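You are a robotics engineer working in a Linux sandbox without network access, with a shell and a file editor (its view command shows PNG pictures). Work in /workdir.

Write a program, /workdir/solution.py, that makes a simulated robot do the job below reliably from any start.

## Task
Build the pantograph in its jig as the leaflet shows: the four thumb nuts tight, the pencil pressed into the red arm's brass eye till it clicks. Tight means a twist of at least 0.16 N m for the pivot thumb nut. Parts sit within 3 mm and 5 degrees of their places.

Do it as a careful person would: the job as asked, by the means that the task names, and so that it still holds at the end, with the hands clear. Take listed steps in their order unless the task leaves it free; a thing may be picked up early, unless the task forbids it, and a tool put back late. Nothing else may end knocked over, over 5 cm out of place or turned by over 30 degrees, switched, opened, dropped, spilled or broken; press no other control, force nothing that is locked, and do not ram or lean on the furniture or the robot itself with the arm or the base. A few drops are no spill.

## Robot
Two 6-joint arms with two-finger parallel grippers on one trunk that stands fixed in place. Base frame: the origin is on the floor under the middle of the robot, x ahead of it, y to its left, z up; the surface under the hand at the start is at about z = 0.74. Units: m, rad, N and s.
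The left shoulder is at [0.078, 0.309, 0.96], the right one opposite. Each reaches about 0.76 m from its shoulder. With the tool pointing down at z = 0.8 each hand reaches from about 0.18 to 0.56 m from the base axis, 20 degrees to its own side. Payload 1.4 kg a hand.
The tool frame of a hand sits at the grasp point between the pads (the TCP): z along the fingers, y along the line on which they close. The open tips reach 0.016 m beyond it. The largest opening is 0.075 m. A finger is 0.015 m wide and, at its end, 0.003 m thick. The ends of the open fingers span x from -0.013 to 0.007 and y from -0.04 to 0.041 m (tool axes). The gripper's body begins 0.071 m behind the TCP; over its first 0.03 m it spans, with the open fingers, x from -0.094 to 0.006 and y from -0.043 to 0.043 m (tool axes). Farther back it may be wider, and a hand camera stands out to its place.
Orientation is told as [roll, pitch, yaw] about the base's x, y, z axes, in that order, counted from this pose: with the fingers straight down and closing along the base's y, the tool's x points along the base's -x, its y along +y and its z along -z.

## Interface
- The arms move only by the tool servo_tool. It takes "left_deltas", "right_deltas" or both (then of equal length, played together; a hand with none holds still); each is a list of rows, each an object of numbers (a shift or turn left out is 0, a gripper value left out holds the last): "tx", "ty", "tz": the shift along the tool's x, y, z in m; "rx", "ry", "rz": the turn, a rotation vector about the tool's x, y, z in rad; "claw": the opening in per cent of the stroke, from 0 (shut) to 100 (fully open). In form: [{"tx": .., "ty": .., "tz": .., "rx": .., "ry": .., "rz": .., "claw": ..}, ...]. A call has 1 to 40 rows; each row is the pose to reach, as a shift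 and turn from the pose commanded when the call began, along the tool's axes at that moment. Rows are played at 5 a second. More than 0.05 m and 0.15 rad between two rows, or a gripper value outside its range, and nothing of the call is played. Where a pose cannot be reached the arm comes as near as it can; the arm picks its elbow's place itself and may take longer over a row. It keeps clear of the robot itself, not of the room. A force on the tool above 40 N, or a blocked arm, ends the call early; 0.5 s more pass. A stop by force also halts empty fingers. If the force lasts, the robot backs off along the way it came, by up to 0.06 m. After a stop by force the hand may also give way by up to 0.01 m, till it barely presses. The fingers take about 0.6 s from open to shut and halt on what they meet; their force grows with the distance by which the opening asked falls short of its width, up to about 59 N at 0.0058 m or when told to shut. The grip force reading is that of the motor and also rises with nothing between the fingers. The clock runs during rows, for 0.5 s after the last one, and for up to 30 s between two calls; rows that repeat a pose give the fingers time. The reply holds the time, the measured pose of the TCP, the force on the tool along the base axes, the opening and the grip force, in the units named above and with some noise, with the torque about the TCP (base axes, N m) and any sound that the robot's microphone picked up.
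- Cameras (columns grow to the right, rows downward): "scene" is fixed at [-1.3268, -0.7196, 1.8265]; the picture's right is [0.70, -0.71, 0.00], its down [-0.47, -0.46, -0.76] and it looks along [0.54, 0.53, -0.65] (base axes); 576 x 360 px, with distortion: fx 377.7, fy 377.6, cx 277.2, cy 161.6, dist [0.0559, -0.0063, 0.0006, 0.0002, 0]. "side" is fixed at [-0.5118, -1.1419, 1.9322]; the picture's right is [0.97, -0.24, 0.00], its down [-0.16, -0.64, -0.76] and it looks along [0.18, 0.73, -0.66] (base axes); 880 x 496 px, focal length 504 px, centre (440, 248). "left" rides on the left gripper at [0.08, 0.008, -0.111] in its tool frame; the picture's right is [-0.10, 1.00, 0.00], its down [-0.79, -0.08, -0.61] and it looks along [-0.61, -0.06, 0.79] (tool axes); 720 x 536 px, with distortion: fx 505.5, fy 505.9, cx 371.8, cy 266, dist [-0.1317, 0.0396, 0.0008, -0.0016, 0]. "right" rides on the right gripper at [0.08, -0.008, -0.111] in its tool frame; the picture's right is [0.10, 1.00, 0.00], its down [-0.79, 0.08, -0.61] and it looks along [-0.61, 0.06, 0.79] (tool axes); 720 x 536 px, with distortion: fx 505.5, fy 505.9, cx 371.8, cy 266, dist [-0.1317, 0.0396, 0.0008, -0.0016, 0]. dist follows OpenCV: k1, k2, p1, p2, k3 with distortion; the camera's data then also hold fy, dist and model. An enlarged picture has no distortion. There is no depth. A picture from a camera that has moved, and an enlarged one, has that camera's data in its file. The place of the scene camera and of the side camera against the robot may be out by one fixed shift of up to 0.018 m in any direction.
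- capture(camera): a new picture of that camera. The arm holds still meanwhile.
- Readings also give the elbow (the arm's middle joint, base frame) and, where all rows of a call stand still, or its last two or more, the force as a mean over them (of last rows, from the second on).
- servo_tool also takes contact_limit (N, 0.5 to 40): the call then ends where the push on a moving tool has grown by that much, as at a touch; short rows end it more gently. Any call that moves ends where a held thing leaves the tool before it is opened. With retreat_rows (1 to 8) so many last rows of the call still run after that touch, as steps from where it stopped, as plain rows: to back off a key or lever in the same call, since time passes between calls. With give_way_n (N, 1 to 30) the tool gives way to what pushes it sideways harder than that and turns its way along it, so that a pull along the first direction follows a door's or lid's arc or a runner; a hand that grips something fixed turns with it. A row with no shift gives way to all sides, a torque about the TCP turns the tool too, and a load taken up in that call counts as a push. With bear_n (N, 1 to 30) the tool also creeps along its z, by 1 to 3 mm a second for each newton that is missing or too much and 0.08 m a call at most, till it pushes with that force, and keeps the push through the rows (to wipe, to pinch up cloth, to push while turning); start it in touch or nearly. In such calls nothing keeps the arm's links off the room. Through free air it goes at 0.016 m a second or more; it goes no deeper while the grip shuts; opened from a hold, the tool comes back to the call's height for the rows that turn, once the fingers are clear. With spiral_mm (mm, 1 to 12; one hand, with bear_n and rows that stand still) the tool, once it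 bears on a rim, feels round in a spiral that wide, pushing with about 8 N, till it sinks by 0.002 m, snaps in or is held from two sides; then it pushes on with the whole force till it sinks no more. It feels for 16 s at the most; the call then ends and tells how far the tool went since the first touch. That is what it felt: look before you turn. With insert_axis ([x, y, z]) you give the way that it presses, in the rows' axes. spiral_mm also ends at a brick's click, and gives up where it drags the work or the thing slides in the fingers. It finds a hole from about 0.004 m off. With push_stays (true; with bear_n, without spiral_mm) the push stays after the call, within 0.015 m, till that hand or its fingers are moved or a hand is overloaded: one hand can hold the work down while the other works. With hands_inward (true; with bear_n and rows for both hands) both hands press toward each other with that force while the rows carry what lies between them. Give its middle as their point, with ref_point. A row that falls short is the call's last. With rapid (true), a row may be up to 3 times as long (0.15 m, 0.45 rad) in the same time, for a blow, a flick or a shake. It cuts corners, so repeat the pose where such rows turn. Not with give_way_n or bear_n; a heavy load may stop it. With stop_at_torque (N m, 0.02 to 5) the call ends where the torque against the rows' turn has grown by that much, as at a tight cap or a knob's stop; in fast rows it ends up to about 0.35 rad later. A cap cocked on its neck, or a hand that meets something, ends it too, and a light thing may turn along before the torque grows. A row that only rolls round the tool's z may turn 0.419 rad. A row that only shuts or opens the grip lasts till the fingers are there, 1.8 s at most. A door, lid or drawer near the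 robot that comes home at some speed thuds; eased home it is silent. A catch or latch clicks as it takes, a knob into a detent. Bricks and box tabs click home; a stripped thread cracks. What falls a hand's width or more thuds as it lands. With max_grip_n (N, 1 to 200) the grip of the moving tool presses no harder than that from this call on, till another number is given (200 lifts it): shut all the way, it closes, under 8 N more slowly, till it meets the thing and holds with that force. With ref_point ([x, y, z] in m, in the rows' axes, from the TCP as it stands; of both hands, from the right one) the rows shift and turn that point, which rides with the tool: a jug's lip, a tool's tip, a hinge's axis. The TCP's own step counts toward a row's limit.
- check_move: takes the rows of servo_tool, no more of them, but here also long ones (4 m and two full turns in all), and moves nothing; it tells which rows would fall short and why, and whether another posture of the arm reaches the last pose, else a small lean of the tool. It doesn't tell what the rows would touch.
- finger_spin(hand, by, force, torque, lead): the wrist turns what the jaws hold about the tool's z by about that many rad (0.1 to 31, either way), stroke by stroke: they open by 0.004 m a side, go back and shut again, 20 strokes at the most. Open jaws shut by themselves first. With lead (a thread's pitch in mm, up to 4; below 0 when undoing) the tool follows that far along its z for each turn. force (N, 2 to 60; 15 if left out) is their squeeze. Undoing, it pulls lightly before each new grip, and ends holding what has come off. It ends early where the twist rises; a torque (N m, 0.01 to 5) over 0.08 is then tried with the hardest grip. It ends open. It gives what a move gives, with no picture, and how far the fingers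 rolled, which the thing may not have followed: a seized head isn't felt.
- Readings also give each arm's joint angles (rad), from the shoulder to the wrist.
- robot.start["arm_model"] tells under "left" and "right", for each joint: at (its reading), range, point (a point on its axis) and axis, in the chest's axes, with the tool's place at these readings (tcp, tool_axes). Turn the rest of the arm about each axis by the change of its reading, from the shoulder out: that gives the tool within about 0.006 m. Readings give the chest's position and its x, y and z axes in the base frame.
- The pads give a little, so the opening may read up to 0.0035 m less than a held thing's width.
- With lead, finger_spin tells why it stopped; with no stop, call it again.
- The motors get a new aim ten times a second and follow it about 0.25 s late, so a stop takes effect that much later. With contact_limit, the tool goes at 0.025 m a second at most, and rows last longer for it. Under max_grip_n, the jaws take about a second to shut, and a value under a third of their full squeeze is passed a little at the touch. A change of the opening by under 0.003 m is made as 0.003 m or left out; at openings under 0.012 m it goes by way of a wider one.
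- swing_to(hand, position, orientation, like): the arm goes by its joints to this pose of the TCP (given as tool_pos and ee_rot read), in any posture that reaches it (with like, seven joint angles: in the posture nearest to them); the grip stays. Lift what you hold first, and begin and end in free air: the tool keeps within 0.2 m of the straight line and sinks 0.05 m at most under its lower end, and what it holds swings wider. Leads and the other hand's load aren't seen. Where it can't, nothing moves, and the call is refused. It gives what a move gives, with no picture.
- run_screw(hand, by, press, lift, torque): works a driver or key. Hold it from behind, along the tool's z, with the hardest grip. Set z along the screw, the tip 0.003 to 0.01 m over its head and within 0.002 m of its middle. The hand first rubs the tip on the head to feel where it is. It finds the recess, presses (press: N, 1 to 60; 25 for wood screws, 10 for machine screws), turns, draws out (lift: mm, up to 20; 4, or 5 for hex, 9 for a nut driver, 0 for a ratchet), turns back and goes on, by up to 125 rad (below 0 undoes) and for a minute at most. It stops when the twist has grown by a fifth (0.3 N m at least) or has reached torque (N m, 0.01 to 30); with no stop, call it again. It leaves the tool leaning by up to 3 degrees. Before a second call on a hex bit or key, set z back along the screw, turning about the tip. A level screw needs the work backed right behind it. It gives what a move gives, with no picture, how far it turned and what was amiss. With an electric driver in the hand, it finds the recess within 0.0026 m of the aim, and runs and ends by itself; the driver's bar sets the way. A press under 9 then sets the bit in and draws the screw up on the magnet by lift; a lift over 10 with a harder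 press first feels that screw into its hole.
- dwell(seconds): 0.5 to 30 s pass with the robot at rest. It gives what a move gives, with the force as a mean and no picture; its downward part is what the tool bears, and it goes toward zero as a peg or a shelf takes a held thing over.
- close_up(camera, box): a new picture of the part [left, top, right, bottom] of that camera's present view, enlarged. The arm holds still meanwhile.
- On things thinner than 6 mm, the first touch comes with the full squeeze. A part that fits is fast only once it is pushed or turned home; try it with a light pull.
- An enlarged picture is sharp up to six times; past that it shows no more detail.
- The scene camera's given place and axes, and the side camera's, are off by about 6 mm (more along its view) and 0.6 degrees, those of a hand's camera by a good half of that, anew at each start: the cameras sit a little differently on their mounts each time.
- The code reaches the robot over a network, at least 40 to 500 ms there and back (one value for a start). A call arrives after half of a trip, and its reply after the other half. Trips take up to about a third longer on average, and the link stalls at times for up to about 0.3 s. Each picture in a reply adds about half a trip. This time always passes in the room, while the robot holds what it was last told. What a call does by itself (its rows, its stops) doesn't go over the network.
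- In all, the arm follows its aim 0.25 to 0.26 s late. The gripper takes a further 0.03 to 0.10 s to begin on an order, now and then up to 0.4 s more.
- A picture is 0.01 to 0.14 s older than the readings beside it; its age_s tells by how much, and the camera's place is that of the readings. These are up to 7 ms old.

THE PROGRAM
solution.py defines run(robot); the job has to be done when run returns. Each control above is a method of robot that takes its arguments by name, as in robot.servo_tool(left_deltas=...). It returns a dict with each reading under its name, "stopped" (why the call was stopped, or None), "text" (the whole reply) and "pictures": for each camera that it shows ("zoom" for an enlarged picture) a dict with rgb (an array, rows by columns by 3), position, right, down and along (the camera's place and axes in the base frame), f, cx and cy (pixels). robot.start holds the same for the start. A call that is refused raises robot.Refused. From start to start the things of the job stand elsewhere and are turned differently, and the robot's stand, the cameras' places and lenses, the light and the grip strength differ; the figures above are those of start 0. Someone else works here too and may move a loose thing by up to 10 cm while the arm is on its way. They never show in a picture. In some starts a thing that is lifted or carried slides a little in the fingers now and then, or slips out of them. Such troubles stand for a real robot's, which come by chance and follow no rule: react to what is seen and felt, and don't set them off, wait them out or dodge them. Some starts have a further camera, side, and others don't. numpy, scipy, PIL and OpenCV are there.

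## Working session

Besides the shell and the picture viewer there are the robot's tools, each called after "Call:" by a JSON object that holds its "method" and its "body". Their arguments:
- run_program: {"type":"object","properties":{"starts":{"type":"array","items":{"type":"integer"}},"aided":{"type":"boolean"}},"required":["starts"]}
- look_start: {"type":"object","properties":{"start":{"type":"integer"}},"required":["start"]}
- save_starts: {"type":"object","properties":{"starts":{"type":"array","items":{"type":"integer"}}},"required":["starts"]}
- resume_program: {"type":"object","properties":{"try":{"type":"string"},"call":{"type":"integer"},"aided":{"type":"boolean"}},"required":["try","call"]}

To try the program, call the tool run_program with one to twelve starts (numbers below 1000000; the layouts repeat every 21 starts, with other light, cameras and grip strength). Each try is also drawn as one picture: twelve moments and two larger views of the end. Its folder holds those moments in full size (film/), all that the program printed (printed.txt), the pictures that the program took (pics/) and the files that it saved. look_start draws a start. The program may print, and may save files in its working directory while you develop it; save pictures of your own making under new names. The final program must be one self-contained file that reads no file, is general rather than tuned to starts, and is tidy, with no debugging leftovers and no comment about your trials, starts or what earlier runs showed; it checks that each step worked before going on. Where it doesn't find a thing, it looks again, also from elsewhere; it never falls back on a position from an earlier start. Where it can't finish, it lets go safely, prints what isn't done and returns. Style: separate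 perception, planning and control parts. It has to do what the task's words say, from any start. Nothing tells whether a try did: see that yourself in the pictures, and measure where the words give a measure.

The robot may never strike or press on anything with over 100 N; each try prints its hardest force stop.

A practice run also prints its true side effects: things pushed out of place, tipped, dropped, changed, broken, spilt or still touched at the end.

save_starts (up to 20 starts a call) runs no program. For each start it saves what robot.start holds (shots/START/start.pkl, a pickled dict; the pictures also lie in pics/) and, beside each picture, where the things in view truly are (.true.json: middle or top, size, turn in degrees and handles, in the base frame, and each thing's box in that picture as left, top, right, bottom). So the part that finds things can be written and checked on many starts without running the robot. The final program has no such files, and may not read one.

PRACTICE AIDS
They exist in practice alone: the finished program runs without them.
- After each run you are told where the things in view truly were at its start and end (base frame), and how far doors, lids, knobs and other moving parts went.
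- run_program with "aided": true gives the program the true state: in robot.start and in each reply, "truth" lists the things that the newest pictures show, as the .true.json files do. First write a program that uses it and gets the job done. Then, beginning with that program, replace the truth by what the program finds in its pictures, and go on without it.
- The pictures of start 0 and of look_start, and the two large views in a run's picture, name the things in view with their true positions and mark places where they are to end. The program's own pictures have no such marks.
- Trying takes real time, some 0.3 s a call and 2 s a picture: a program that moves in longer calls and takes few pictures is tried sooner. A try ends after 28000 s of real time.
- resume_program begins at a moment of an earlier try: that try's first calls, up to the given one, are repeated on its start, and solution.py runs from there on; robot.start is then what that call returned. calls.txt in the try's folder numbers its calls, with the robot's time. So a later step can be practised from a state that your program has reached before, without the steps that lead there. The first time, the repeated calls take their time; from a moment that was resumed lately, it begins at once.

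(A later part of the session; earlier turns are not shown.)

```bash
cd /workdir && cat src/50_scene.py src/25_robot.py
```

```text
# ----------------------------------------------------------------------------
# Perception: the scene as it is known, kept up to date from the hand cameras
# ----------------------------------------------------------------------------

class Thing:
    def __init__(self, kind, T, score=1.0):
        self.kind, self.pose, self.score = kind, T, score
        self.seat, self.misses = None, 0

    @property
    def shape(self):
        return SHAPES[self.kind]

    @property
    def solids(self):
        return self.shape.at(self.pose)

    @property
    def middle(self):
        return self.solids[0].middle

    def matches(self, finding):
        apart = apply(inv(self.pose), apply(finding.pose, self.shape.solids[0].middle)) - self.shape.solids[0].middle
        return finding.kind == self.kind and norm(apart * ((0.1, 1, 1) if self.kind in BARS else 1)) < 0.016


def pixel_doubt(picture, T, covariance, points):
    """How far, in pixels, the visible points of a body may lie from where they are expected."""
    at = picture.project(apply(T, points))
    J = np.stack([picture.project(apply(T @ from_twist(d * 1e-5), points)) - at for d in np.eye(6)], -1) / 1e-5
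    variance = np.einsum("nak,kl,nal->n", J, covariance, J)[picture.shows(at)]
    return float(np.sqrt(np.percentile(variance, 80))) if len(variance) else 0.0


class Scene:
    GRID = np.stack(np.meshgrid(np.arange(-0.348, 0.65, 0.004), np.arange(-0.748, 0.95, 0.004), -JIG_THICKNESS,
                                indexing="ij"), -1)[:, :, 0]

    def __init__(self):
        self.jig = None
        self.things, self.astray = [], set()
        self.table_colours = {}
        self.seen_table, self.seen_white = np.zeros((2, *self.GRID.shape[:2]), bool)

    def loose(self, *kinds):
        return sorted((thing for thing in self.things if thing.kind in kinds and thing.seat is None),
                      key=lambda thing: -thing.score)

    def seated(self, seat):
        return next((thing for thing in self.things if thing.seat == seat), None)

    def on_board(self, point):
        place = apply(inv(self.jig), point)[:2]
        return bool((BOARD[0, :2] < place).all() and (place < BOARD[2, :2]).all())

    def floor_under(self, point):
        return self.jig[2, 3] if self.on_board(point) else TABLE

    def fixtures(self):
        """The jig, its prop, and the rails under the arms that lie on their rest."""
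        solids = SHAPES["board"].at(self.jig @ pose(BOARD.mean(0))) + SHAPES["prop"].at(self.jig @ PROP)
        for thing in self.loose(*BARS):
            if not self.on_board(thing.middle):
                solids += [SHAPES["rail"].solids[0].at(thing.pose @ pose(X * x)) for x in (-0.045, 0.045)]
        return solids

    def paper(self):
        """The cells of the table that the leaflet covers."""
        covered = self.seen_white & ~self.seen_table & (self.GRID[..., 0] > BOARD[2, 0] + 0.02)
        covered = cv2.morphologyEx(covered.astype(np.uint8), cv2.MORPH_CLOSE, np.ones((15, 15), np.uint8))
        return cv2.morphologyEx(covered * ~self.seen_table, cv2.MORPH_OPEN, np.ones((13, 13), np.uint8)) > 0

    def view(self, arm, data):
        """A picture from where the camera truly is, with the gripper masked."""
        arm.calibration.drift(arm.q)
        picture, tool = Picture(data, arm.calibration.camera(arm.q, arm.slack)), arm.pose
        if arm.held:
            arm.held.pose = tool @ arm.hold
        return picture.without([solid.at(tool) for solid in fingers(arm.opening) + [RAIL]], picture.f[0] / 100)

    def materials(self, arm, picture):
        colour = table_colour(picture) if picture.dist.any() or arm.name not in self.table_colours else None
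        if colour is not None:
            self.table_colours[arm.name] = colour
        return Materials(picture, self.table_colours.get(arm.name, USUAL_TABLE))

    def locate_hand(self, arm, picture):
        """Corrects the arm's calibration, and the picture's pose, by the jig's edges."""
        calibration, found = arm.calibration, None
        edges = jig_edges([thing.seat for thing in self.things])
        if self.jig is None:
            found = detect_jig(picture)
            if found is None:
                return False
            self.jig = pose([*found.pose[:2, 3], TABLE + JIG_THICKNESS], rz(heading(found.pose[:, 0])))
        H = calibration.sensitivity(arm.q, arm.slack, self.jig)
        covariance = calibration.doubt(H) + spread(0.0001, 0.0003)
        reach, guess = 2.5 * pixel_doubt(picture, self.jig, covariance, edges.point), self.jig
        if found or calibration.last_fix is None or reach > picture.f[0] / 12:
            found = found or detect_jig(picture)
            if found is None:
                return False
            reach, guess = 4, found.pose
        hiding = [solid for thing in self.things for solid in thing.solids] + SHAPES["prop"].at(self.jig @ PROP)
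        fit = fit_edges([(picture.without(hiding, picture.f[0] / 120), lambda eye: edges)], guess, covariance,
                        narrowing(max(reach, picture.f[0] / 80)), self.jig)
        if fit.support < 0.6 or fit.count < 25:
            return False
        calibration.learn(H, covariance, to_twist(inv(self.jig) @ fit.pose), fit.information)
        calibration.last_fix = fit
        picture.pose = self.jig @ inv(fit.pose) @ picture.pose
        return True

    def floor_at(self, picture, pixel):
        """The height and the material of what a small thing at a pixel would stand on."""
        point = picture.on_level(pixel, self.jig[2, 3] + 0.004)[0]
        place = apply(inv(self.jig), point)[:2]
        if self.on_board(point):
            return self.jig[2, 3], "wood"
        return TABLE, "table" if (WORK_AREA[0] < place).all() and (place < WORK_AREA[1]).all() else None

    def detect(self, arm, picture, materials, kinds):
        """Finds loose things of some kinds. Large ones come first, as their colours also fit smaller ones."""
        board, prop = self.fixtures()[:2]
        picture, floor_at = picture.without(blockers=[board]), functools.partial(self.floor_at, picture)
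        known = [prop] + [solid for thing in self.things if thing.seat or thing is arm.held for solid in thing.solids]
        found = [finding for kind in BARS if kind in kinds or kind == "anchor arm"
                 for finding in find_bars(picture.without(known[1:]), materials, kind, self.floor_under, kind in self.astray)]
        known += [solid for thing in self.loose(*BARS) for solid in thing.solids]
        for kind in ("post holder", "pencil in stand", "anchor block", "tracer post", "pivot post", "thumb nut", "pencil"):
            if kind in kinds:
                others = [solid for finding in found if finding.kind != "post holder"
                          for solid in SHAPES[finding.kind].at(finding.pose)]
                found += find_compact(picture, materials, kind, floor_at, known + others, kind in self.astray)
        return [self.sunk(picture, finding) for finding in found]

    def search(self, arm, picture, kinds):
        """Takes in the things of some kinds that a picture shows, and returns them. Drops those that have gone."""
        materials = self.materials(arm, picture)
        found, seen = self.detect(arm, picture, materials, kinds), []
        for thing in self.loose(*kinds):
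            if thing is not arm.held and not any(map(thing.matches, found)) and self.has_gone(thing, picture, materials):
                self.things.remove(thing)
        for finding in found:
            distance = norm(finding.pose[:3, 3] - picture.eye)
            score = finding.score - 0.3 * distance
            if distance > 0.5:
                continue
            known = next((thing for thing in self.things if thing.matches(finding)), None)
            if known is None:
                known = Thing(finding.kind, finding.pose, score)
                self.things.append(known)
            if known.seat is None and known is not arm.held and score > known.score - 0.03:
                known.pose, known.score = finding.pose, score
                seen.append(known)
        pixels = picture.project(apply(self.jig, self.GRID))
        shown = picture.shows(pixels)
        self.seen_table |= shown & (picture.sample(materials["table"], pixels) > 0.9)
        self.seen_white |= shown & (picture.sample(materials["white"], pixels) > 0.6)
        return seen

    def sunk(self, picture, finding):
        """A post that seems to stand over a socket stands lower, with its foot in it or, if square to it, its block."""
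        if finding.kind not in POSTS or finding.pose[2, 2] < 0.9:
            return finding
        middle = apply(finding.pose, SHAPES[finding.kind].solids[0].middle)
        square_on = abs(wrap(heading((inv(self.jig) @ finding.pose)[:, 0]), np.pi / 2)) < 0.1
        point = picture.on_level(picture.project(middle), middle[2] - (0.016 if square_on else 0.008))[0]
        sockets = apply(self.jig, [SEAT[seat] for seat in POST_SEATS])
        if abs(sockets - point)[:, :2].max(1).min() > 0.007:
            return finding
        return finding._replace(pose=shifted(finding.pose, point - middle))

    def has_gone(self, thing, picture, materials):
        others = [solid for other in self.things if other is not thing for solid in other.solids]
        if picture.without(blockers=others).sees(apply(thing.pose, thing.shape.skin)).mean() < 0.8:
            return False
        reach = int(0.005 * picture.scale(thing.middle))
        return match_outline(picture, materials, thing.shape, thing.pose, reach).cover < 0.3

    def measure(self, picture, materials, thing):
        """Fits a loose thing near where it is known, as this camera sees it. None if it is hidden."""
        others = [solid for other in self.things if other is not thing for solid in other.solids]
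        picture, scale = picture.without(blockers=others + self.fixtures()[:1]), picture.scale(thing.middle)
        if picture.sees(apply(thing.pose, thing.shape.skin)).mean() < (0.1 if thing.kind in BARS else 0.35):
            return None
        if thing.kind in BARS:
            if thing.kind not in self.astray:
                return refine_bar(picture, thing.shape, thing.pose, 0.005, 0.002, 0.01)
            sight = unit(thing.middle - picture.eye)
            return max((refine_bar(picture, thing.shape, shifted(thing.pose, sight * farther), 0.005, 0.004, 0.06)
                        for farther in (0, -0.008, 0.008, -0.016, 0.016)), key=lambda fit: fit.merit)
        match = match_outline(picture, materials, thing.shape, thing.pose, int(0.012 * scale), firmness=2)
        return max((refine(picture, thing.shape, T, 0.002 * scale, 0.04, 0.003, 0.002) for T in (match.pose, thing.pose)),
                   key=lambda fit: fit.merit)

    def doubt(self, thing):
        """A thing that is missed again and again is dropped."""
        thing.score, thing.misses = thing.score - 0.15, thing.misses + 1
        if thing.score < 0.25 and thing in self.things:
            self.things.remove(thing)

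    def behind_work(self, picture, thing):
        """A picture in which the jig and the other parts in it block the view."""
        others = [solid for other in self.things if other is not thing and (other.seat or other.kind in BARS)
                  for solid in other.solids]
        return picture.without(blockers=others + self.fixtures()[:1])

    def measure_seated(self, picture, thing, place):
        """Fits a thing in its place, at the height at which it fits best."""
        picture = self.behind_work(picture, thing)
        scale, fits = picture.scale(place[:3, 3]), []
        for rise in (0, 0.003, 0.006, 0.009, 0.014):
            T = shifted(place, Z * rise)
            slant = 0.01 if thing.kind in BARS else 0.03
            covariance = in_own_axes(T, (0.0007, 0.0007, 0.002), slant, thing.shape.middle)
            fits.append(fit_edges([(picture, thing.shape.edges)], T, covariance,
                                  narrowing(max(0.0025 * scale, 5), 3 * thing.shape.roughness * scale)))
        return max(fits, key=lambda fit: fit.support * min(fit.count, 30))

    def occupant(self, arm, pictures, peg):
        """Fits a peg that sits in its socket, leans in it or is perched on its rim, to views from several sides."""
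        place, scale, fits = peg.pose, pictures[0].scale(peg.middle), []
        mouth = place[:3, 3] * (1, 1, 0) + Z * self.jig[2, 3]
        views = [(self.behind_work(picture, peg), peg.shape.edges) for picture in pictures]
        ways = ((0, 0, 0, 0), (0.003, 0, 0.12, 0), (0.006, 0, 0.3, 0), (0.008, 0.004, 0, 0), (0.008, 0.003, 0, 0.4), (0.008, 0.003, 0, -0.4))
        for (rise, shift, tilt, yaw), out in itertools.product(ways, ring_edges(0, 1, 8).point @ rz(np.pi / 8) @ place[:3, :3].T):
            T = turned(shifted(place, Z * rise + out * shift), np.cross(Z, out) * tilt, mouth) @ pose(R=rz(yaw))
            covariance = in_own_axes(T, 0.002, (0.08, 0.08, 0.25), apply(inv(T), mouth))
            fits.append(fit_edges(views, T, covariance, narrowing(0.003 * scale, 0.0008 * scale)))
        fit = max(fits, key=lambda fit: fit.merit)
        cover = max(match_outline(picture, self.materials(arm, picture), peg.shape, fit.pose, 2).cover for picture in pictures)
        if fit.support < 0.6 or cover < 0.5:
            return None
        peg.pose = fit.pose
        self.things = [thing for thing in self.things if thing.seat or not thing.matches(peg)] + [peg]
        return peg


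def tool_picture(arm, data):
    """A picture in the tool's frame."""
    calibration = arm.calibration
    return Picture(data, calibration.mount @ from_twist(calibration.x[Calibration.CAMERA])).without([RAIL])


def locate_fingers(arm, pictures):
    """Corrects the camera's mount by the fingers' edges in pairs of a picture and the opening."""
    views = [(tool_picture(arm, data), lambda eye, edges=finger_edges(opening): edges) for data, opening in pictures]
    H = np.zeros((6, 36))
    H[:, Calibration.CAMERA] = -adjoint(views[0][0].pose)
    covariance = arm.calibration.doubt(H) + spread(0.0001, 0.0003)
    fit = fit_edges(views, np.eye(4), covariance, (24, 16, 12, 8, 5, 3, 2, 2), noise=0.8)
    if fit.support > 0.6:
        arm.calibration.learn(H, covariance, to_twist(fit.pose), fit.information)
    return fit.support > 0.6


def locate_held(arm, data):
    """Fits the held thing's pose in the tool's frame. It can slide and swing between the pads, and a round one can roll."""
    shape, hold, grasp = arm.held.shape, arm.hold, arm.grasp
    pads = fingers(grasp.width + 0.0008)
    picture = tool_picture(arm, data).without(pads if arm.held.kind in POSTS else (), 4, pads)
    pad = apply(hold, grasp.point)
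    across = hold[:3, 0] if arm.held.kind in BARS else unit(np.cross(Y, pad - picture.eye))
    scale = picture.scale(hold[:3, 3])

    def fit_from(slide, swing, shift, turn):
        covariance = in_own_axes(hold, (shift, 0.0004, shift), (0.008, turn, 0.008), grasp.point)
        covariance[5, 5] += (0.12 * grasp.round * (arm.held.kind in PEGS)) ** 2
        guess = shifted(turned(hold, Y * swing, pad), across * slide)
        return fit_edges([(picture, shape.edges)], guess, covariance, narrowing(0.004 * scale, 3 * shape.roughness * scale), hold)

    def merit(fit):
        return fit.merit * np.exp(-(norm(rotvec(fit.pose[:3, :3] @ hold[:3, :3].T)) / 0.6) ** 2)

    near = fit_from(0, 0, 0.0015, 0.05)
    swings = (0,) if near.support > 0.7 else (0, -0.2, 0.2, -0.4, 0.4)
    far = max((fit_from(slide, swing, 0.004, 0.2) for slide in np.linspace(-0.01, 0.01, 5) for swing in swings), key=merit)
    return far if merit(far) > 1.1 * near.merit and far.support > min(0.78, near.support + 0.22) and far.count > 18 else near
# ----------------------------------------------------------------------------
# The robot: its gripper's shape and its arms' kinematics
# ----------------------------------------------------------------------------

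STROKE = 0.075
FINGER_PIECES = [np.array(points) / 1000 for points in (
    [(7.3, 0, 12.8), (7.3, 2.2, 12.8), (-7, 0, 15), (-7, 3, 15), (7.5, 0, -16), (7.5, 7, -16),
     (-31, 0, -16), (-31, 6, -16)],
    [(7.5, 0, -16), (7.5, 7, -16), (-31, 0, -16), (-31, 6, -16), (8, 0, -71), (8, 24, -71), (8, 24, -55),
     (-66, 0, -50), (-66, 8, -50), (-94, 0, -66), (-94, 12, -66)])]
FINGER_SOLIDS = {side: [Solid(piece * (1, side, 1)) for piece in FINGER_PIECES] for side in (-1, 1)}
PALM = Solid(box_corners((-0.096, -0.048, -0.105), (0.010, 0.048, -0.068)))
RAIL = Solid(box_corners((-0.02, -0.075, -0.09), (0.011, 0.075, -0.066)))
WRIST = Solid(box_corners((-0.085, -0.04, -0.21), (-0.005, 0.04, -0.105)))
CAMERA_BODY = Solid(box_corners((-0.016, -0.02, -0.022), (0.008, 0.02, 0.003))).at(pose((0.08, 0, -0.111), ry(-0.657)))
HAND_OUTLINE = np.vstack([skin(PALM, 0.03), skin(RAIL, 0.03), skin(WRIST, 0.04), skin(CAMERA_BODY, 0.03),
                          box_corners((0, -0.045, -0.03), (0, 0.045, 0.015))])

HARD_RANGE = np.array([[-2.58, 3.01], [-1.53, 2.05], [0.45, 3.05], [-1.53, 1.53], [0.04, 3.1], [-2.05, 2.05]])
JOINT_RANGE = HARD_RANGE + np.outer([0.03, 0.05, 0.08, 0.04, 0.04, 0.04], [1, -1])
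LINKS = np.array([(0.02, 0, 0), (0, 0, 0.264), (-0.06, 0, 0.245), (0, 0, 0.074), (0, 0, 0), (0.044, 0, 0.1663)])
LINK_MASSES = ((1, 1.4, (0, 0, 0.13)), (2, 1.0, (-0.05, 0, 0.12)), (3, 0.45, (0, 0, 0.05)),
               (4, 0.4, (0, 0, 0)), (5, 0.8, (0, 0, 0.07)))


def fingers(opening):
    return [solid.at(pose(Y * side * opening / 2)) for side in (-1, 1) for solid in FINGER_SOLIDS[side]]


def finger_edges(opening):
    """The fingers' outer front edges and their ends, in the tool's frame."""
    parts = []
    for side in (-1, 1):
        tip, knee, bend, root = (np.array([(7.25, 1.57, 12.8), (7.3, 6.8, -16.4), (7.5, 7.2, -16.4), (7.55, 23.3, -54.9)])
                                 / 1000 + Y * opening / 2) * (1, side, 1)
        parts += [line_edges(tip, knee, -side * Y, 14, DARK, 0.08), line_edges(bend, root, -side * Y, 14, DARK, 0.12),
                  line_edges(tip, tip - side * Y * 0.002, -Z, 3, DARK, 0.3)]
    return join(parts)


def tool_turn(yaw, lean):
    """Fingers down, then leaning ahead by lean with the camera behind and low, then turned by yaw."""
    return rz(yaw) @ ry(-lean) @ DOWN


class Chain:
    """An arm's six joints, as the motors' readings have them."""

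    def __init__(self, side, shoulder):
        self.side, self.shoulder = side, np.array(shoulder, float)
        self.axes = np.array([Z * side, Y, Y, Y, X * side, Z * side])

    def frames(self, q):
        s, T, frames = self.side, pose(self.shoulder), []
        for R, link in zip((rz(s * q[0]), ry(q[1]), ry(q[2]), ry(q[3]), rx(s * (q[4] - np.pi / 2)), rz(s * q[5])), LINKS):
            frames.append(pose(T[:3, 3], T[:3, :3] @ R))
            T = pose(apply(frames[-1], link), frames[-1][:3, :3])
        return np.array(frames + [T])

    def tool(self, q):
        return self.frames(q)[6]

    def jacobian(self, q, point=(0, 0, 0)):
        """How a point of the tool shifts and turns with each joint, in the base's axes."""
        frames = self.frames(q)
        axes = np.einsum("jab,jb->ja", frames[:6, :3, :3], self.axes)
        return np.vstack([np.cross(axes, apply(frames[6], point) - frames[:6, :3, 3]).T, axes.T])

    def weight(self, q):
        """The torque of the arm's own weight on each joint."""
        frames = self.frames(q)
        axes = np.einsum("jab,jb->ja", frames[:6, :3, :3], self.axes)
        torque = np.zeros(6)
        for link, mass, centre in LINK_MASSES:
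            arm = apply(frames[link], centre) - frames[:6, :3, 3]
            torque += 9.81 * mass * (arm[:, 0] * axes[:, 1] - arm[:, 1] * axes[:, 0]) * (np.arange(6) <= link)
        return torque

    def body_room(self, q):
        """How far the hand is from the plate and the foot on which the arm stands."""
        x, y, z = (apply(self.tool(q), HAND_OUTLINE) - self.shoulder).T
        plate = np.maximum.reduce([x - 0.12, -self.side * y - 0.148, abs(z + 0.1265) - 0.0075])
        return min(plate.min(), np.maximum(np.hypot(x, y) - 0.05, z - 0.051).min())

    def joints(self, T):
        """Joint angles for tool poses. A pose out of reach gives a straight elbow."""
        R = T[..., :3, :3]
        wrist = T[..., :3, 3] - R @ LINKS[5] - self.shoulder
        azimuth = np.arctan2(wrist[..., 1], wrist[..., 0])
        c, s = np.cos(azimuth)[..., None], np.sin(azimuth)[..., None]
        out, across, up = c * R[..., 0, :] + s * R[..., 1, :], c * R[..., 1, :] - s * R[..., 0, :], R[..., 2, :]
        pitch = np.arctan2(out[..., 2], up[..., 2]) % (2 * np.pi)
        c, s = np.cos(pitch)[..., None], np.sin(pitch)[..., None]
        first, last = c * out - s * up, s * out + c * up
        roll, spin = np.arctan2(-across[..., 2], last[..., 2]), np.arctan2(-first[..., 1], first[..., 0])
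        r = np.hypot(wrist[..., 0], wrist[..., 1]) - LINKS[0, 0] - LINKS[3, 2] * np.sin(pitch)
        z = wrist[..., 2] - LINKS[3, 2] * np.cos(pitch)
        upper, lower = LINKS[1, 2], norm(LINKS[2])
        bend = np.arccos(np.clip((r * r + z * z - upper ** 2 - lower ** 2) / (2 * upper * lower), -1, 1))
        shoulder = np.arctan2(r, z) - np.arctan2(lower * np.sin(bend), upper + lower * np.cos(bend))
        elbow = bend + np.arctan2(-LINKS[2, 0], LINKS[2, 2])
        return np.stack([self.side * azimuth, shoulder, elbow, pitch - shoulder - elbow,
                         self.side * roll + np.pi / 2, self.side * spin], -1)


def joint_room(q):
    """How far the joints are from their nearest limit."""
    return np.minimum(q - JOINT_RANGE[:, 0], JOINT_RANGE[:, 1] - q).min(-1)
```

```bash
cd /workdir && cat src/20_things.py && cat dev/h.py && cat dev/nz2.py
```

```text
# ----------------------------------------------------------------------------
# The things of the job. The jig's frame lies on its top, in the tracer post's socket.
# A part's frame lies in the middle of its underside.
# ----------------------------------------------------------------------------

TABLE = 0.74
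JIG_THICKNESS = 0.02
PITCH = 0.14
RISE = PITCH * np.sin(np.radians(50))
SEAT = {"tracer": np.array([0, 0, 0.0]), "left": np.array([RISE, 0.09, 0]),
        "right": np.array([RISE, -0.09, 0]), "far": np.array([2 * RISE, 0, 0]),
        "anchor": np.array([0, 0.18, 0]), "pencil": np.array([0, -0.18, 0])}
POST_SEATS = ("far", "left", "right", "tracer")
BOARD = np.array([[RISE - 0.135, -0.215, 0], [RISE + 0.135, -0.215, 0],
                  [RISE + 0.135, 0.215, 0], [RISE - 0.135, 0.215, 0]])
SCREWS = np.array([[-0.01475, 0.09, 0], [-0.01475, -0.09, 0], [RISE + 0.12, 0.2, 0], [RISE + 0.12, -0.2, 0]])
PROP = pose((0.040, -0.146, 0), rz(np.radians(40)))
WORK_AREA = np.array([[-0.2, -0.56], [0.48, 0.54]])
CLUTTER_HEIGHT = 0.22

SHOULDER = 0.030
STUD_TOP = 0.054
ARM_THICKNESS = 0.006
NUT_HEIGHT = 0.014
NUT_WIDTH = 0.026
WHEEL = 0.009
REST_TOP = TABLE + 0.016


def stud(top, chamfer, tip):
    return (Round("steel", SHOULDER, top - chamfer, 0.00275, ends=(False, False)),
            Round("steel", top - chamfer, top, 0.00275, tip, ends=(False, True)))


def bar(stuff, holes, eye=(), shrink=0.0):
    """An arm with holes at the given pitches from its middle, and perhaps the two rims of an eye. A dark one looks smaller."""
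    rims = [(hole, 0.0033) for hole in holes] + [(1, radius) for radius in eye]
    return Shape(Block(stuff, -2 * PITCH * holes[0] + 0.024 - 2 * shrink, 0.018 - shrink, 0, ARM_THICKNESS),
                 *(Mark((PITCH * hole, 0, ARM_THICKNESS), radius) for hole, radius in rims))


COLLAR = 0.041
PENCIL = (Round("gold", COLLAR, 0.056, 0.008, creases=True), Round("gold", 0.015, COLLAR, 0.00375, ends=(False, False)),
          Round("gold", 0.056, 0.081, 0.00375, ends=(False, True), creases=True),
          Round("wood", 0, 0.015, 0.0003, 0.00375, creases=True))
SHAPES = {
    "pivot post": Shape(Block("black", 0.0177, 0.0177, 0.008, SHOULDER, DARK, 0.0008),
                        Round("white", 0.002, 0.008, 0.0042, 0.005, ends=(False, False)),
                        Round("white", 0, 0.002, 0.002, 0.0042, ends=(False, False)), *stud(STUD_TOP, 0.0012, 0.0018)),
    "tracer post": Shape(Block("gold", 0.0177, 0.0177, 0.008, SHOULDER, ANY, 0.0008),
                         Round("steel", 0, 0.008, 0.0001, 0.0042, ends=(False, False)), *stud(STUD_TOP, 0.0012, 0.0018)),
    "anchor block": Shape(Block("teal", 0.032, 0.032, 0, SHOULDER, ANY, 0.0008, creases=True), *stud(0.046, 0.002, 0.0016)),
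    "thumb nut": Shape(Round("white", 0.0045, NUT_HEIGHT, 0.0128, ends=(True, False)),
                       Round("white", 0, 0.0045, 0.008, ends=(True, False), creases=True),
                       Mark(Z * NUT_HEIGHT, 0.01225), Mark(Z * NUT_HEIGHT, 0.0039),
                       Mark(Z * 0.0137, 0.0128, -1), Mark(0 * Z, 0.0039, -1), roughness=0.00025),
    "anchor arm": bar("yellow", (-1, 0, 1)),
    "link arm": bar("blue", (-0.5, 0.5), shrink=0.0002),
    "pencil arm": bar("red", (-1, 0), eye=(0.004, 0.0085)),
    "pencil": Shape(*PENCIL),
    "pencil in stand": Shape(*PENCIL, Block("brown", 0.044, 0.044, -0.003, 0.041)),
    "pencil stand": Shape(Block("brown", 0.044, 0.044, -0.003, 0.041)),
    "post holder": Shape(Block("brown", 0.1, 0.13, 0, 0.018)),
    "board": Shape(Block("wood", 0.27, 0.43, -JIG_THICKNESS, 0)),
    "rail": Shape(Block("brown", 0.016, 0.06, -0.008, 0)),
    "prop": Shape(Block("brown", 0.024, 0.03, 0, 0.02, DARK)),
}
BARS = ("anchor arm", "link arm", "pencil arm")
POSTS = ("pivot post", "tracer post")
PEGS = POSTS + ("anchor block",)


SEATED = -0.016
LOWER, UPPER, TOP = SEATED + SHOULDER + ARM_THICKNESS * np.arange(3)
Step = namedtuple("Step", "name kind place studs")


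def bar_step(name, kind, height, *studs, end=None):
    first, last = SEAT[end or studs[0]], SEAT[studs[-1]]
    return Step(name, kind, pose((first + last) / 2 + Z * height, rz(heading(first - last))), studs)


NUT_STEPS = [Step(seat + " nut", "thumb nut", pose(SEAT[seat] + Z * TOP), (seat,)) for seat in POST_SEATS]
LEAFLET = (
    [Step(seat, "pivot post", pose(SEAT[seat] + Z * SEATED), ()) for seat in ("far", "left", "right")],
    [Step(seat, kind, pose(SEAT[seat] + Z * SEATED), ()) for seat, kind in (("anchor", "anchor block"), ("tracer", "tracer post"))],
    [bar_step("yellow arm", "anchor arm", LOWER, "anchor", "left", "far"),
     bar_step("lower link", "link arm", LOWER, "tracer", "right")],
    [bar_step("red arm", "pencil arm", UPPER, "right", "far", end="pencil"),
     bar_step("upper link", "link arm", UPPER, "tracer", "left")],
    NUT_STEPS,
    [Step("pencil", "pencil", pose(SEAT["pencil"] + Z * (TOP - COLLAR)), ())],
    [Step(step.studs[0] + " joint", "joint", step.place, step.studs) for step in NUT_STEPS])
import sys; sys.path.insert(0,'/workdir/dev')
sys.dont_write_bytecode=True
import panto
from panto import *
import traceback
exec(open('/workdir/dev/dbg.py').read())
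class Spy:
    def __init__(s,robot,n=0):
        s.r=robot; s.n=n; s.npic=0; s.start=robot.start; s.Refused=robot.Refused; s.log=[]; s.clock=0; s.truth=robot.start.get('truth')
    def __getattr__(s,name):
        if name.startswith('__'): raise AttributeError(name)
        f=getattr(s.r,name)
        def call(**kw):
            r=f(**kw); s.n+=1; s.npic+=name in('capture','close_up')
            s.clock=r.get('clock',s.clock); s.truth=r.get('truth',s.truth)
            s.log.append((s.n,name,kw,{k:v for k,v in r.items() if k!='pictures'}))
            return r
        return call
def checkpoint(w,label):
    spy=w.arms[0].robot
    for a in w.arms: a.robot=None
    pickle.dump((spy.n,w),open(f'ck_{label}.pkl','wb'))
    for a in w.arms: a.robot=spy
    print(f'[ck {label} call {spy.n} t={spy.clock:.0f}]')
def restore(robot,path):
    n,w=pickle.load(open(path,'rb'))
    spy=Spy(robot,n)
    for a in w.arms: a.robot=spy; a.__dict__.setdefault('clicked',False); a.__dict__.setdefault('in_step',True)
    return spy,w
def savelog(spy): pickle.dump(spy.log,open('log.pkl','wb'))
def mm(v): return np.round(np.array(v)*1000,1)
def describe(T):
    return f'{mm(T[:3,3])} yaw {np.degrees(heading(T[:3,0])):.0f} tilt {np.degrees(np.arccos(np.clip(T[2,2],-1,1))):.1f}'
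def tooldesc(T):
    return f'{mm(T[:3,3])} lean {np.degrees(np.arccos(np.clip(-T[2,2],-1,1))):.0f} yaw {np.degrees(heading(T[:3,1]))-90:.0f}'
def seat_pose(S,name): return S.jig@pose(SEAT[name]-Z*JIG_THICKNESS)
def near_truth(spy,kind,p):
    ts=[t for t in (spy.truth or []) if kind in t['name']]
    return min(ts,key=lambda t:norm(np.array(t['centre'])-p)) if ts else None
def tr(spy,kind,p):
    t=near_truth(spy,kind,p)
    return t and (t['centre'],t['yaw'],t['tilt'],t['foot_top_z'])
def extra(r):
    return ' | '.join(l for l in r['text'].split('\n') if not any(l.startswith(k) for k in('left_','right_','chest','clock','right joints','left joints','stops so far')))
def choose(w,kind,goal):
    ms=[(plan_move(w.scene,w.arms,t,goal),t) for t in w.scene.loose(kind)]
    ms=[x for x in ms if x[0]]
    return min(ms,key=lambda x:x[0].cost)
def say(step,t,m):
    print(step.name,m.arm.name,'final' if m.final else 'RELAY',round(m.cost,1),m.grasp.width,tooldesc(t.pose@m.grasp.tool),'->',tooldesc(m.goal@m.grasp.tool))
def heldpic(arm):
    tp=tool_picture(arm,arm.last_picture); return draw(tp,[(shown(tp,arm.held.shape,arm.hold),(0,0,255))])
def seenpic(w,arm,t):
    p=w.scene.view(arm,arm.last_picture); return draw(p,[(shown(p,t.shape,t.pose),(0,0,255))])
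def small(ims,n,name,k=0.5): montage([cv2.resize(i,None,fx=k,fy=k,interpolation=cv2.INTER_AREA) for i in ims],n,name)
def get(w,step,ims):
    for k in range(3):
        try: return get1(w,step,ims)
        except Trouble as e:
            print('TROUBLE',e)
            for a in w.arms:
                if not a.parked: a.move(shifted(a.pose,Z*0.04))
def get1(w,step,ims):
    goal=w.scene.jig@step.place
    while True:
        m,t=choose(w,step.kind,goal); w.inspect(m.arm,t,t.pose@m.grasp.tool)
        m,t=choose(w,step.kind,goal); say(step,t,m); arm=m.arm
        ex=w.examine
        def spyex(arm,t):
            try: ex(arm,t)
            finally: ims.append(seenpic(w,arm,t)); print(' seen',describe(t.pose))
        w.examine=spyex
        try: w.pick(t,m)
        finally: del w.examine
        fit=w.carry(arm,m.goal,0.04); ims.append(heldpic(arm))
        print(' held',arm.opening,round(fit.support,2),fit.count,mm(to_twist(arm.hold@m.grasp.tool)))
        if m.final: return m,t
        w.lay_down(arm,m.goal); w.let_go(arm)
def trace(w,spy):
    """Prints what the skills do."""
    import functools
    def wrapm(cls,name,after):
        f=getattr(cls,name)
        if hasattr(f,'orig'): f=f.orig
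        def g(self,*a,**k):
            r=f(self,*a,**k); after(self,r,*a); return r
        g.orig=f; setattr(cls,name,g)
    def pre(): return f'[{spy.n} {spy.clock:.0f}s]'
    wrapm(Worker,'check_hold',lambda s,fit,arm:print(pre(),'  hold',round(fit.support,2),fit.count,mm(to_twist(arm.hold@arm.grasp.tool)),arm.opening))
    def worked(arm,r,stages,point,*a):
        T=arm.load; print(pre(),'  work',mm(apply(inv(w.scene.jig),apply(T,point))),'tilt',round(np.degrees(np.arccos(np.clip(T[2,2],-1,1))),1),spy.log[-1][3][arm.name+'_contact_force'],extra(spy.log[-1][3]))
    wrapm(Arm,'work',worked)
    def ran(arm,r,*a):
        kw=spy.log[-1][2]; rep=spy.log[-1][3]
        if kw.get('max_grip_n')==TURNING_GRIP: print(pre(),'  stroke',arm.twist,arm.opening,rep[arm.name+'_contact_force'],extra(rep))
        elif extra(rep): print(pre(),'  note',extra(rep))
    wrapm(Arm,'run',ran)
def short(T): return f'{np.round(T[:3,3]*1000).astype(int)} L{np.degrees(np.arccos(np.clip(-T[2,2],-1,1))):.0f} y{np.degrees(wrap(heading(T[:3,1])-np.pi/2)):.0f}'
def watch(job,spy,pics=True):
    """Logs what the job does, saves checkpoints and overlay pictures."""
    def pre(): return f'[{spy.n} {spy.clock:.0f}s]'
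    def wrapm(cls,name,before=None,after=None):
        f=getattr(cls,name); f=getattr(f,'orig',f)
        def g(self,*a,**k):
            if before: before(self,*a)
            try: r=f(self,*a,**k)
            except Exception as e:
                if not isinstance(e,(Trouble,spy.Refused)) and not getattr(e,'told',0): e.told=1; print('CRASH'); traceback.print_exc(file=sys.stdout)
                raise
            if after: after(self,r,*a)
            return r
        g.orig=f; setattr(cls,name,g)
    def wrapf(name,after):
        f=getattr(panto,name); f=getattr(f,'orig',f)
        def g(*a,**k):
            r=f(*a,**k); after(r,*a); return r
        g.orig=f; setattr(panto,name,g)
    os.makedirs('o',exist_ok=True)
    def save(tag,im): cv2.imwrite(f'o/{spy.n:04d}_{tag}.jpg',im)
    def ck(self,step):
        checkpoint(self,f'{spy.n}')
        print(pre(),'STEP',step.name,flush=True); savelog(spy)
    wrapm(Job,'perform',ck)
    wrapm(Job,'regroup',lambda s,step:print(pre(),'REGROUP',[(a.name,a.held and a.held.kind,a.opening) for a in s.arms if not a.parked]))
    wrapm(Worker,'prepare',None,lambda s,r:print(pre(),'prepared',describe(s.scene.jig),[(t.kind[:8],round(t.score,2),*np.round(t.middle[:2]*100).astype(int).tolist()) for t in s.scene.things]))
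    wrapm(Worker,'survey',lambda s,*a:print(pre(),'survey'))
    wrapm(Worker,'seek',lambda s,k,p,e:print(pre(),'seek',mm(p)))
    wrapm(Worker,'inspect',None,lambda s,r,arm,t,*a:None if t in r else print(pre(),' inspect: not seen',t.kind,mm(t.middle),t in s.scene.things))
    wrapm(Worker,'pick',lambda s,t,m:print(pre(),' pick',t.kind,round(t.score,2),m.arm.name,'final' if m.final else 'RELAY',round(m.cost,1),m.grasp.width,'rough'*m.grasp.rough,short(t.pose@m.grasp.tool),'->',m.goal is not None and short(m.goal@m.grasp.tool),'lying'*int(t.pose[2,2]<0.9)))
    wrapm(Worker,'press',lambda s,p,*a:print(pre(),' press',mm(apply(inv(s.scene.jig),p))))
    wrapm(Worker,'drag',lambda s,t,p:print(pre(),' drag',t.kind,round(t.score,2),p.press.arm.name,short(p.tools[0]),'->',short(p.tools[-1]),'lying'*int(t.pose[2,2]<0.9)))
    wrapm(Worker,'lean_on',None,lambda s,r,p,*a:print(pre(),'  leaning',p.arm.name,mm(apply(inv(s.scene.jig),apply(p.arm.pose,p.tip))),spy.log[-1][3][p.arm.name+'_contact_force']))
    wrapm(Scene,'locate_hand',None,lambda s,r,arm,pic:None if r else print(pre(),'  nofix'))
    def measured(s,fit,pic,mat,t):
        if fit is None: print(pre(),'  measure hidden'); save('meas',draw(pic,[(shown(pic,t.shape,t.pose),(0,0,255))])); return
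        print(pre(),'  measure',t.kind,round(fit.support,2),fit.count,mm(fit.pose[:3,3]-t.pose[:3,3]),describe(fit.pose))
        save('meas',draw(pic,[(shown(pic,t.shape,fit.pose),(0,0,255))]))
    wrapm(Scene,'measure',None,measured)
    def seated(s,fit,pic,t,T):
        print(pre(),'  seated',t.kind,round(fit.support,2),fit.count,mm(apply(fit.pose,t.shape.middle)-apply(T,t.shape.middle)))
        save('seat',draw(pic,[(shown(pic,t.shape,fit.pose),(0,0,255))]))
    wrapm(Scene,'measure_seated',None,seated)
    def occupied(s,peg,arm,pics,probe):
        print(pre(),'  occupant',peg and describe(inv(s.jig)@peg.pose))
        if peg: save('occ',draw(pics[-1],[(shown(pics[-1],peg.shape,peg.pose),(0,0,255))]))
    wrapm(Scene,'occupant',None,occupied)
    def held(fit,arm,data):
        d=to_twist(fit.pose@arm.grasp.tool)
        print(pre(),'  hold',round(fit.support,2),fit.count,mm(d[:3]),np.round(np.degrees(d[3:]),1),arm.opening)
        tp=tool_picture(arm,data); save('hold',draw(tp,[(shown(tp,arm.held.shape,fit.pose),(0,0,255))]))
    wrapf('locate_held',held)
    def worked(arm,r,stages,point,*a):
        T=arm.load; print(pre(),'  work',mm(apply(inv(job.scene.jig),apply(T,point))),'tilt',round(np.degrees(np.arccos(np.clip(T[2,2],-1,1))),1),spy.log[-1][3][arm.name+'_contact_force'],extra(spy.log[-1][3]))
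    wrapm(Arm,'work',None,worked)
    strokes=[]
    def ran(arm,r,*a):
        rep=spy.log[-1][3]
        if extra(rep): print(pre(),'  note',extra(rep)[:200])
    wrapm(Arm,'run',None,ran)
    wrapf('plan_strokes',lambda p,*a:(strokes.clear(),print(pre(),' strokes',p and (p.arm.name,np.round(np.degrees(p[2:]))))))
    tw=getattr(Fitter.twist,'orig',Fitter.twist)
    def twist(arm,stroke,pad):
        n=len(spy.log); r=tw(arm,stroke,pad); rep=spy.log[n][3]
        strokes.append(f"{rep[arm.name+'_ft_torque'][2]:.2f}"+(f'!{np.linalg.norm(stroke-arm.q,axis=1).argmin()}/{len(stroke)}' if r else ''))
        if r and extra(rep).count('|'): print(pre(),'  note',extra(rep)[:250])
        return r
    twist.orig=tw; Fitter.twist=staticmethod(twist)
    ic=getattr(Fitter.is_caught,'orig',Fitter.is_caught)
    def caught(arm):
        st,way,mv,seen=arm.load,ahead_of(arm),arm.move,[]
        def move(*a,**k):
            mv(*a,**k); d=(arm.load-st)[:3,3]; seen.append((mm([d@way,d@np.cross(Z,way),d[2]]),spy.log[-1][3][arm.name+'_contact_force']))
        arm.move=move
        try: r=ic(arm)
        finally: del arm.move
        print(pre(),'  nudge',r,'from z',mm(st[2,3]-job.scene.jig[2,3]),*seen[0]); return r
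    caught.orig=ic; Fitter.is_caught=staticmethod(caught)
    tg=getattr(Fitter.tighten,'orig',Fitter.tighten)
    def tighten(s,*a):
        try: return tg(s,*a)
        finally: print(pre(),'  twists',' '.join(strokes))
    tighten.orig=tg; Fitter.tighten=tighten
def dump_cases(job,spy):
    """Saves the state at each perception call, to be run again offline."""
    import zlib
    os.makedirs('cases',exist_ok=True)
    def put(tag,pic,**kw):
        saved=[(a.robot,a.last_picture) for a in job.arms]
        for a in job.arms: a.robot=a.last_picture=None
        d=dict(kw,job=job,n=spy.n,npic=spy.npic,tag=tag,pose=pic and pic.pose,hidden=pic and pic.hidden)
        open(f'cases/{spy.n:04d}_{tag}.z','wb').write(zlib.compress(pickle.dumps(d),1))
        for a,(r,l) in zip(job.arms,saved): a.robot,a.last_picture=r,l
    def hook(cls,name,f):
        g=getattr(cls,name)
        def h(*a,**k): f(*a,**k); return g(*a,**k)
        h.orig=getattr(g,'orig',g); setattr(cls,name,h)
    hook(Scene,'search',lambda s,arm,pic,kinds,*a,**k:put('search',pic,arm=arm,kinds=tuple(kinds),caller=sys._getframe(2).f_code.co_name))
    hook(Scene,'measure',lambda s,pic,mat,t:put('measure',pic,thing=t,T=t.pose))
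    hook(Scene,'measure_seated',lambda s,pic,t,T,*a,**k:put('seated',pic,thing=t,T=T))
    hook(panto,'locate_held',lambda arm,data:put('held',None,arm=arm))
def case(run,n,tag=''):
    import zlib,types
    f=n if isinstance(n,str) else glob.glob(f'/workdir/runs/{run}/cases/{n:04d}_{tag}*.z')[0]
    c=types.SimpleNamespace(**pickle.loads(zlib.decompress(open(f,'rb').read())))
    c.run=run; c.data=load_pic(pic_files(run)[c.npic-1]); c.scene=c.job.scene
    if c.pose is not None: c.pic=Picture(c.data,c.pose); c.pic.hidden=c.hidden
    return c
def pic_files(run): return sorted((f for f in glob.glob(f'/workdir/runs/{run}/pics/*.png') if not os.path.basename(f).startswith('000_')),key=lambda f:int(os.path.basename(f).split('_')[0]))
def load_pic(f):
    d=json.load(open(f[:-4]+'.json')); d['rgb']=cv2.imread(f)[...,::-1].copy(); return d
def play(robot,path=None,until=None,most=None):
    if most: panto.MOST_FAILURES=most
    if path:
        spy,job=restore(robot,path); job.__dict__.setdefault('misses',0)
    else:
        spy=Spy(robot); job=Job(spy)
    watch(job,spy); dump_cases(job,spy)
    if until:
        ns=Job.next_step
        Job.next_step=lambda s:None if until in s.done else ns(s)
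    try:
        job.build(); job.withdraw()
    except Exception:
        traceback.print_exc(file=sys.stdout)
    savelog(spy)
    out=sys.stdout
    print(' '*6000+'RESULT',f'{spy.clock:.0f}s',dict(job.failures),'undone',[s.name for g in LEAFLET for s in g if s.name not in job.done])
import re,glob,sys,numpy as np
sys.path.insert(0,'/workdir/dev'); from panto import SEAT
for f in sorted(sum((glob.glob(f'/workdir/runs/{g}/printed.txt') for g in sys.argv[1:]),[])):
    step=None; seq=[]; jy=0
    for l in open(f):
        m=re.search(r'prepared .*? yaw (\S+)',l)
        if m: jy=float(m.group(1))
        m=re.search(r'STEP (.*)',l)
        if m: step=m.group(1); seq=[]
        if step and step.endswith('nut'):
            m=re.search(r'pick thumb nut \S+ (\w+) (\w+).*-> \[.*?\] (L\d+) y(\S+)',l)
            if m: seq=[m.group(1)[0]+m.group(3)+'y'+m.group(4)]; yaw=np.radians(float(m.group(4))-jy)
            m=re.search(r' hold \S+ \d+ \[(.*?)\] \[(.*?)\]',l)
            if m: h=m.group(1).split(); 
            m=re.search(r' work \[(.*?)\] tilt (\S+) \[(.*?)\]',l)
            if m and seq:
                p=np.array(m.group(1).split(),float)-1000*SEAT[step.split()[0]]
                a=p[0]*np.cos(yaw)+p[1]*np.sin(yaw); b=-p[0]*np.sin(yaw)+p[1]*np.cos(yaw)
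                seq.append(f"({a:+.1f},{b:+.1f},{p[2]:.0f})")
            m=re.search(r'seated thumb nut (\S+) \d+ \[(.*?)\]',l)
            if m and seq: print(f.split('/')[-2][-2:],step[:3],' '.join(seq),'ok' if float(m.group(1))>0.6 else 'BAD'); seq=[]
```

```bash
cd /workdir && grep -n -E "STEP|pick|drag|measure|^[a-z]+( [a-z]+)?: |prepared|seek|survey|note|RESULT" runs/051_start86/printed.txt | cut -c1-230 | sed 's/  */ /g' | tail -50; cat dev/pl.py
```

```text
1:[17 30s] survey
4:[75 165s] prepared [404.3 133.2 760. ] yaw -6 tilt 0.0 [('tracer p', np.float64(0.7), 40, -20), ('thumb nu', np.float64(0.78), 33, -15), ('thumb nu', np.float64(0.77), 34, 6), ('pencil i', np.float64(0.81), 46, -32), ('anchor b'
6:[75 165s] STEP far
7:[78 170s] pick pivot post 0.72 left final 5.0 0.006 [ 572 -136 789] L54 y-62 -> [614 112 793] L54 y-36 
9:[81 178s] measure pivot post 0.84 84 [-0.4 -3. -0.6] [ 574.1 -142. 739.3] yaw 59 tilt 0.3
15:[98 201s] STEP left
16:[103 212s] pick pivot post 0.58 right final 5.3 0.006 [644 -88 789] L58 y14 -> [518 209 793] L58 y39 
18:[106 218s] measure pivot post 0.39 68 [0.6 3.9 4.2] [647.8 -83.8 744.3] yaw 63 tilt 1.5
19:left: the pivot post is not where it was
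22:[107 221s] STEP left
24:[121 243s] pick pivot post 0.58 left final 5.4 0.006 [635 -87 789] L57 y-32 -> [517 211 793] L58 y-6 
25:[124 251s] measure pivot post 0.92 57 [ 1.4 -1.2 -0.7] [638.5 -90.3 739.2] yaw 58 tilt 1.2
31:[143 276s] STEP right
32:[148 288s] drag pivot post 0.66 right [ 740 -116 799] L74 y114 -> [ 668 -150 799] L74 y113 
34:[151 300s] measure pivot post 0.81 77 [ 9. 0.4 -5.2] [ 753.3 -110. 734.7] yaw 35 tilt 0.5
35:right: the right arm was stopped: stopped in row 5 (right hand): the arm was blocked; the commanded pose is now the measured one
38:[154 306s] STEP right
40:[166 324s] drag pivot post 0.74 right [ 737 -107 799] L76 y-83 -> [ 665 -141 799] L76 y-84 
42:[169 336s] measure pivot post 0.32 80 [ 1.8 3.6 -0.4] [ 745.9 -106.5 739.5] yaw 41 tilt 2.1
43:right: the pivot post is not where it was
46:[170 338s] STEP right
48:[182 357s] drag pivot post 0.69 right [ 740 -117 799] L76 y114 -> [ 668 -151 799] L76 y113 
50:[185 369s] measure pivot post 0.88 79 [ 9. -0.4 -5.8] [ 753.7 -110.7 734.1] yaw 34 tilt 1.0
51:right: the right arm was stopped: stopped in row 5 (right hand): the arm was blocked; the commanded pose is now the measured one
54:[188 375s] STEP right
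56:[200 394s] drag pivot post 0.72 right [ 738 -107 799] L76 y-83 -> [ 657 -146 799] L76 y-84 
58:[202 405s] measure pivot post 0.42 80 [-10.3 7.3 -5.8] [ 734.3 -103.2 734.2] yaw 43 tilt 2.0
59:right: the pivot post is not where it was
62:[203 408s] STEP right
64:[215 427s] drag pivot post 0.7 right [ 740 -117 799] L76 y114 -> [ 668 -151 799] L76 y113 
66:[218 439s] measure pivot post 0.82 80 [ 8.7 -0.8 -5.4] [ 753.5 -111.1 734.6] yaw 34 tilt 0.9
67:right: the right arm was stopped: stopped in row 4 (right hand): the arm was blocked; the commanded pose is now the measured one
70:[221 445s] STEP right
72:[233 463s] drag pivot post 0.7 right [ 733 -116 799] L78 y97 -> [ 651 -154 799] L78 y95 
74:[236 474s] measure pivot post 0.56 80 [ 4.6 -1.5 -3.8] [ 749.7 -111.8 736.1] yaw 37 tilt 0.8
75:right: the right arm was stopped: stopped in row 5 (right hand): the arm was blocked; the commanded pose is now the measured one
76: 
exec(open('/workdir/dev/h.py').read())
import time
def load(run,step):
    L=[l for l in open(f'/workdir/runs/{run}/printed.txt') if 'STEP '+step+'\n' in l][0]
    n=int(L[1:].split()[0]); return pickle.load(open(f'/workdir/runs/{run}/ck_{n}.pkl','rb'))[1]
rng=np.random.default_rng(1)
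def chain(job,t,step):
    out=[]
    for k in range(5):
        t0=time.time(); m=job.first_move(t,step); dt=time.time()-t0
        if m is None: out.append('NONE'); break
        out.append(f"{m.arm.name[0]}{'F' if m.final else 'P' if m.goal is None else 'R'} c{m.cost:.0f} s{m.strain:.0f} w{m.grasp.width*1000:.0f} {short(t.pose@m.grasp.tool).split(']')[1]}->{m.goal is not None and short(m.goal@m.grasp.tool).split(']')[1]} {dt:.1f}s")
        if m.final or m.goal is None: break
        t.pose=m.goal
    return ' | '.join(out)
steps={s.name:s for g in LEAFLET for s in g}
for run in sys.argv[1:]:
  for kind,stepname,R in (('anchor block','anchor',ry(np.pi/2)),('thumb nut','left nut',ry(np.pi)),('thumb nut','left nut',ry(np.pi/2)),('pencil','pencil',ry(1.35)),('pencil','pencil',ry(1.75)),('tracer post','tracer',ry(1.57)),('pivot post','right',ry(1.05))):
    job=load(run,stepname); job.misses=0; S=job.scene
    for trial in range(3):
        S.things=[t for t in S.things if not(t.kind==kind and t.seat is None) and not(kind=='pencil' and 'pencil in' in t.kind)]
        for _ in range(100):
            p=apply(S.jig,(rng.uniform(-0.05,0.2),rng.uniform(-0.3,0.3),0))
            T=pose(p*(1,1,0),rz(rng.uniform(0,6.3))@R); T=shifted(T,Z*(S.floor_under(p)-apply(T,SHAPES[kind].corners)[:,2].min()))
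            if Terrain(S).over(apply(T,SHAPES[kind].skin))[:,1].min()>-0.001: break
        t=Thing(kind,T); S.things.append(t)
        print(run,kind,round(R[2,2],2),mm(apply(inv(S.jig),p)).astype(int)[:2],chain(job,t,steps[stepname]),flush=True)
```

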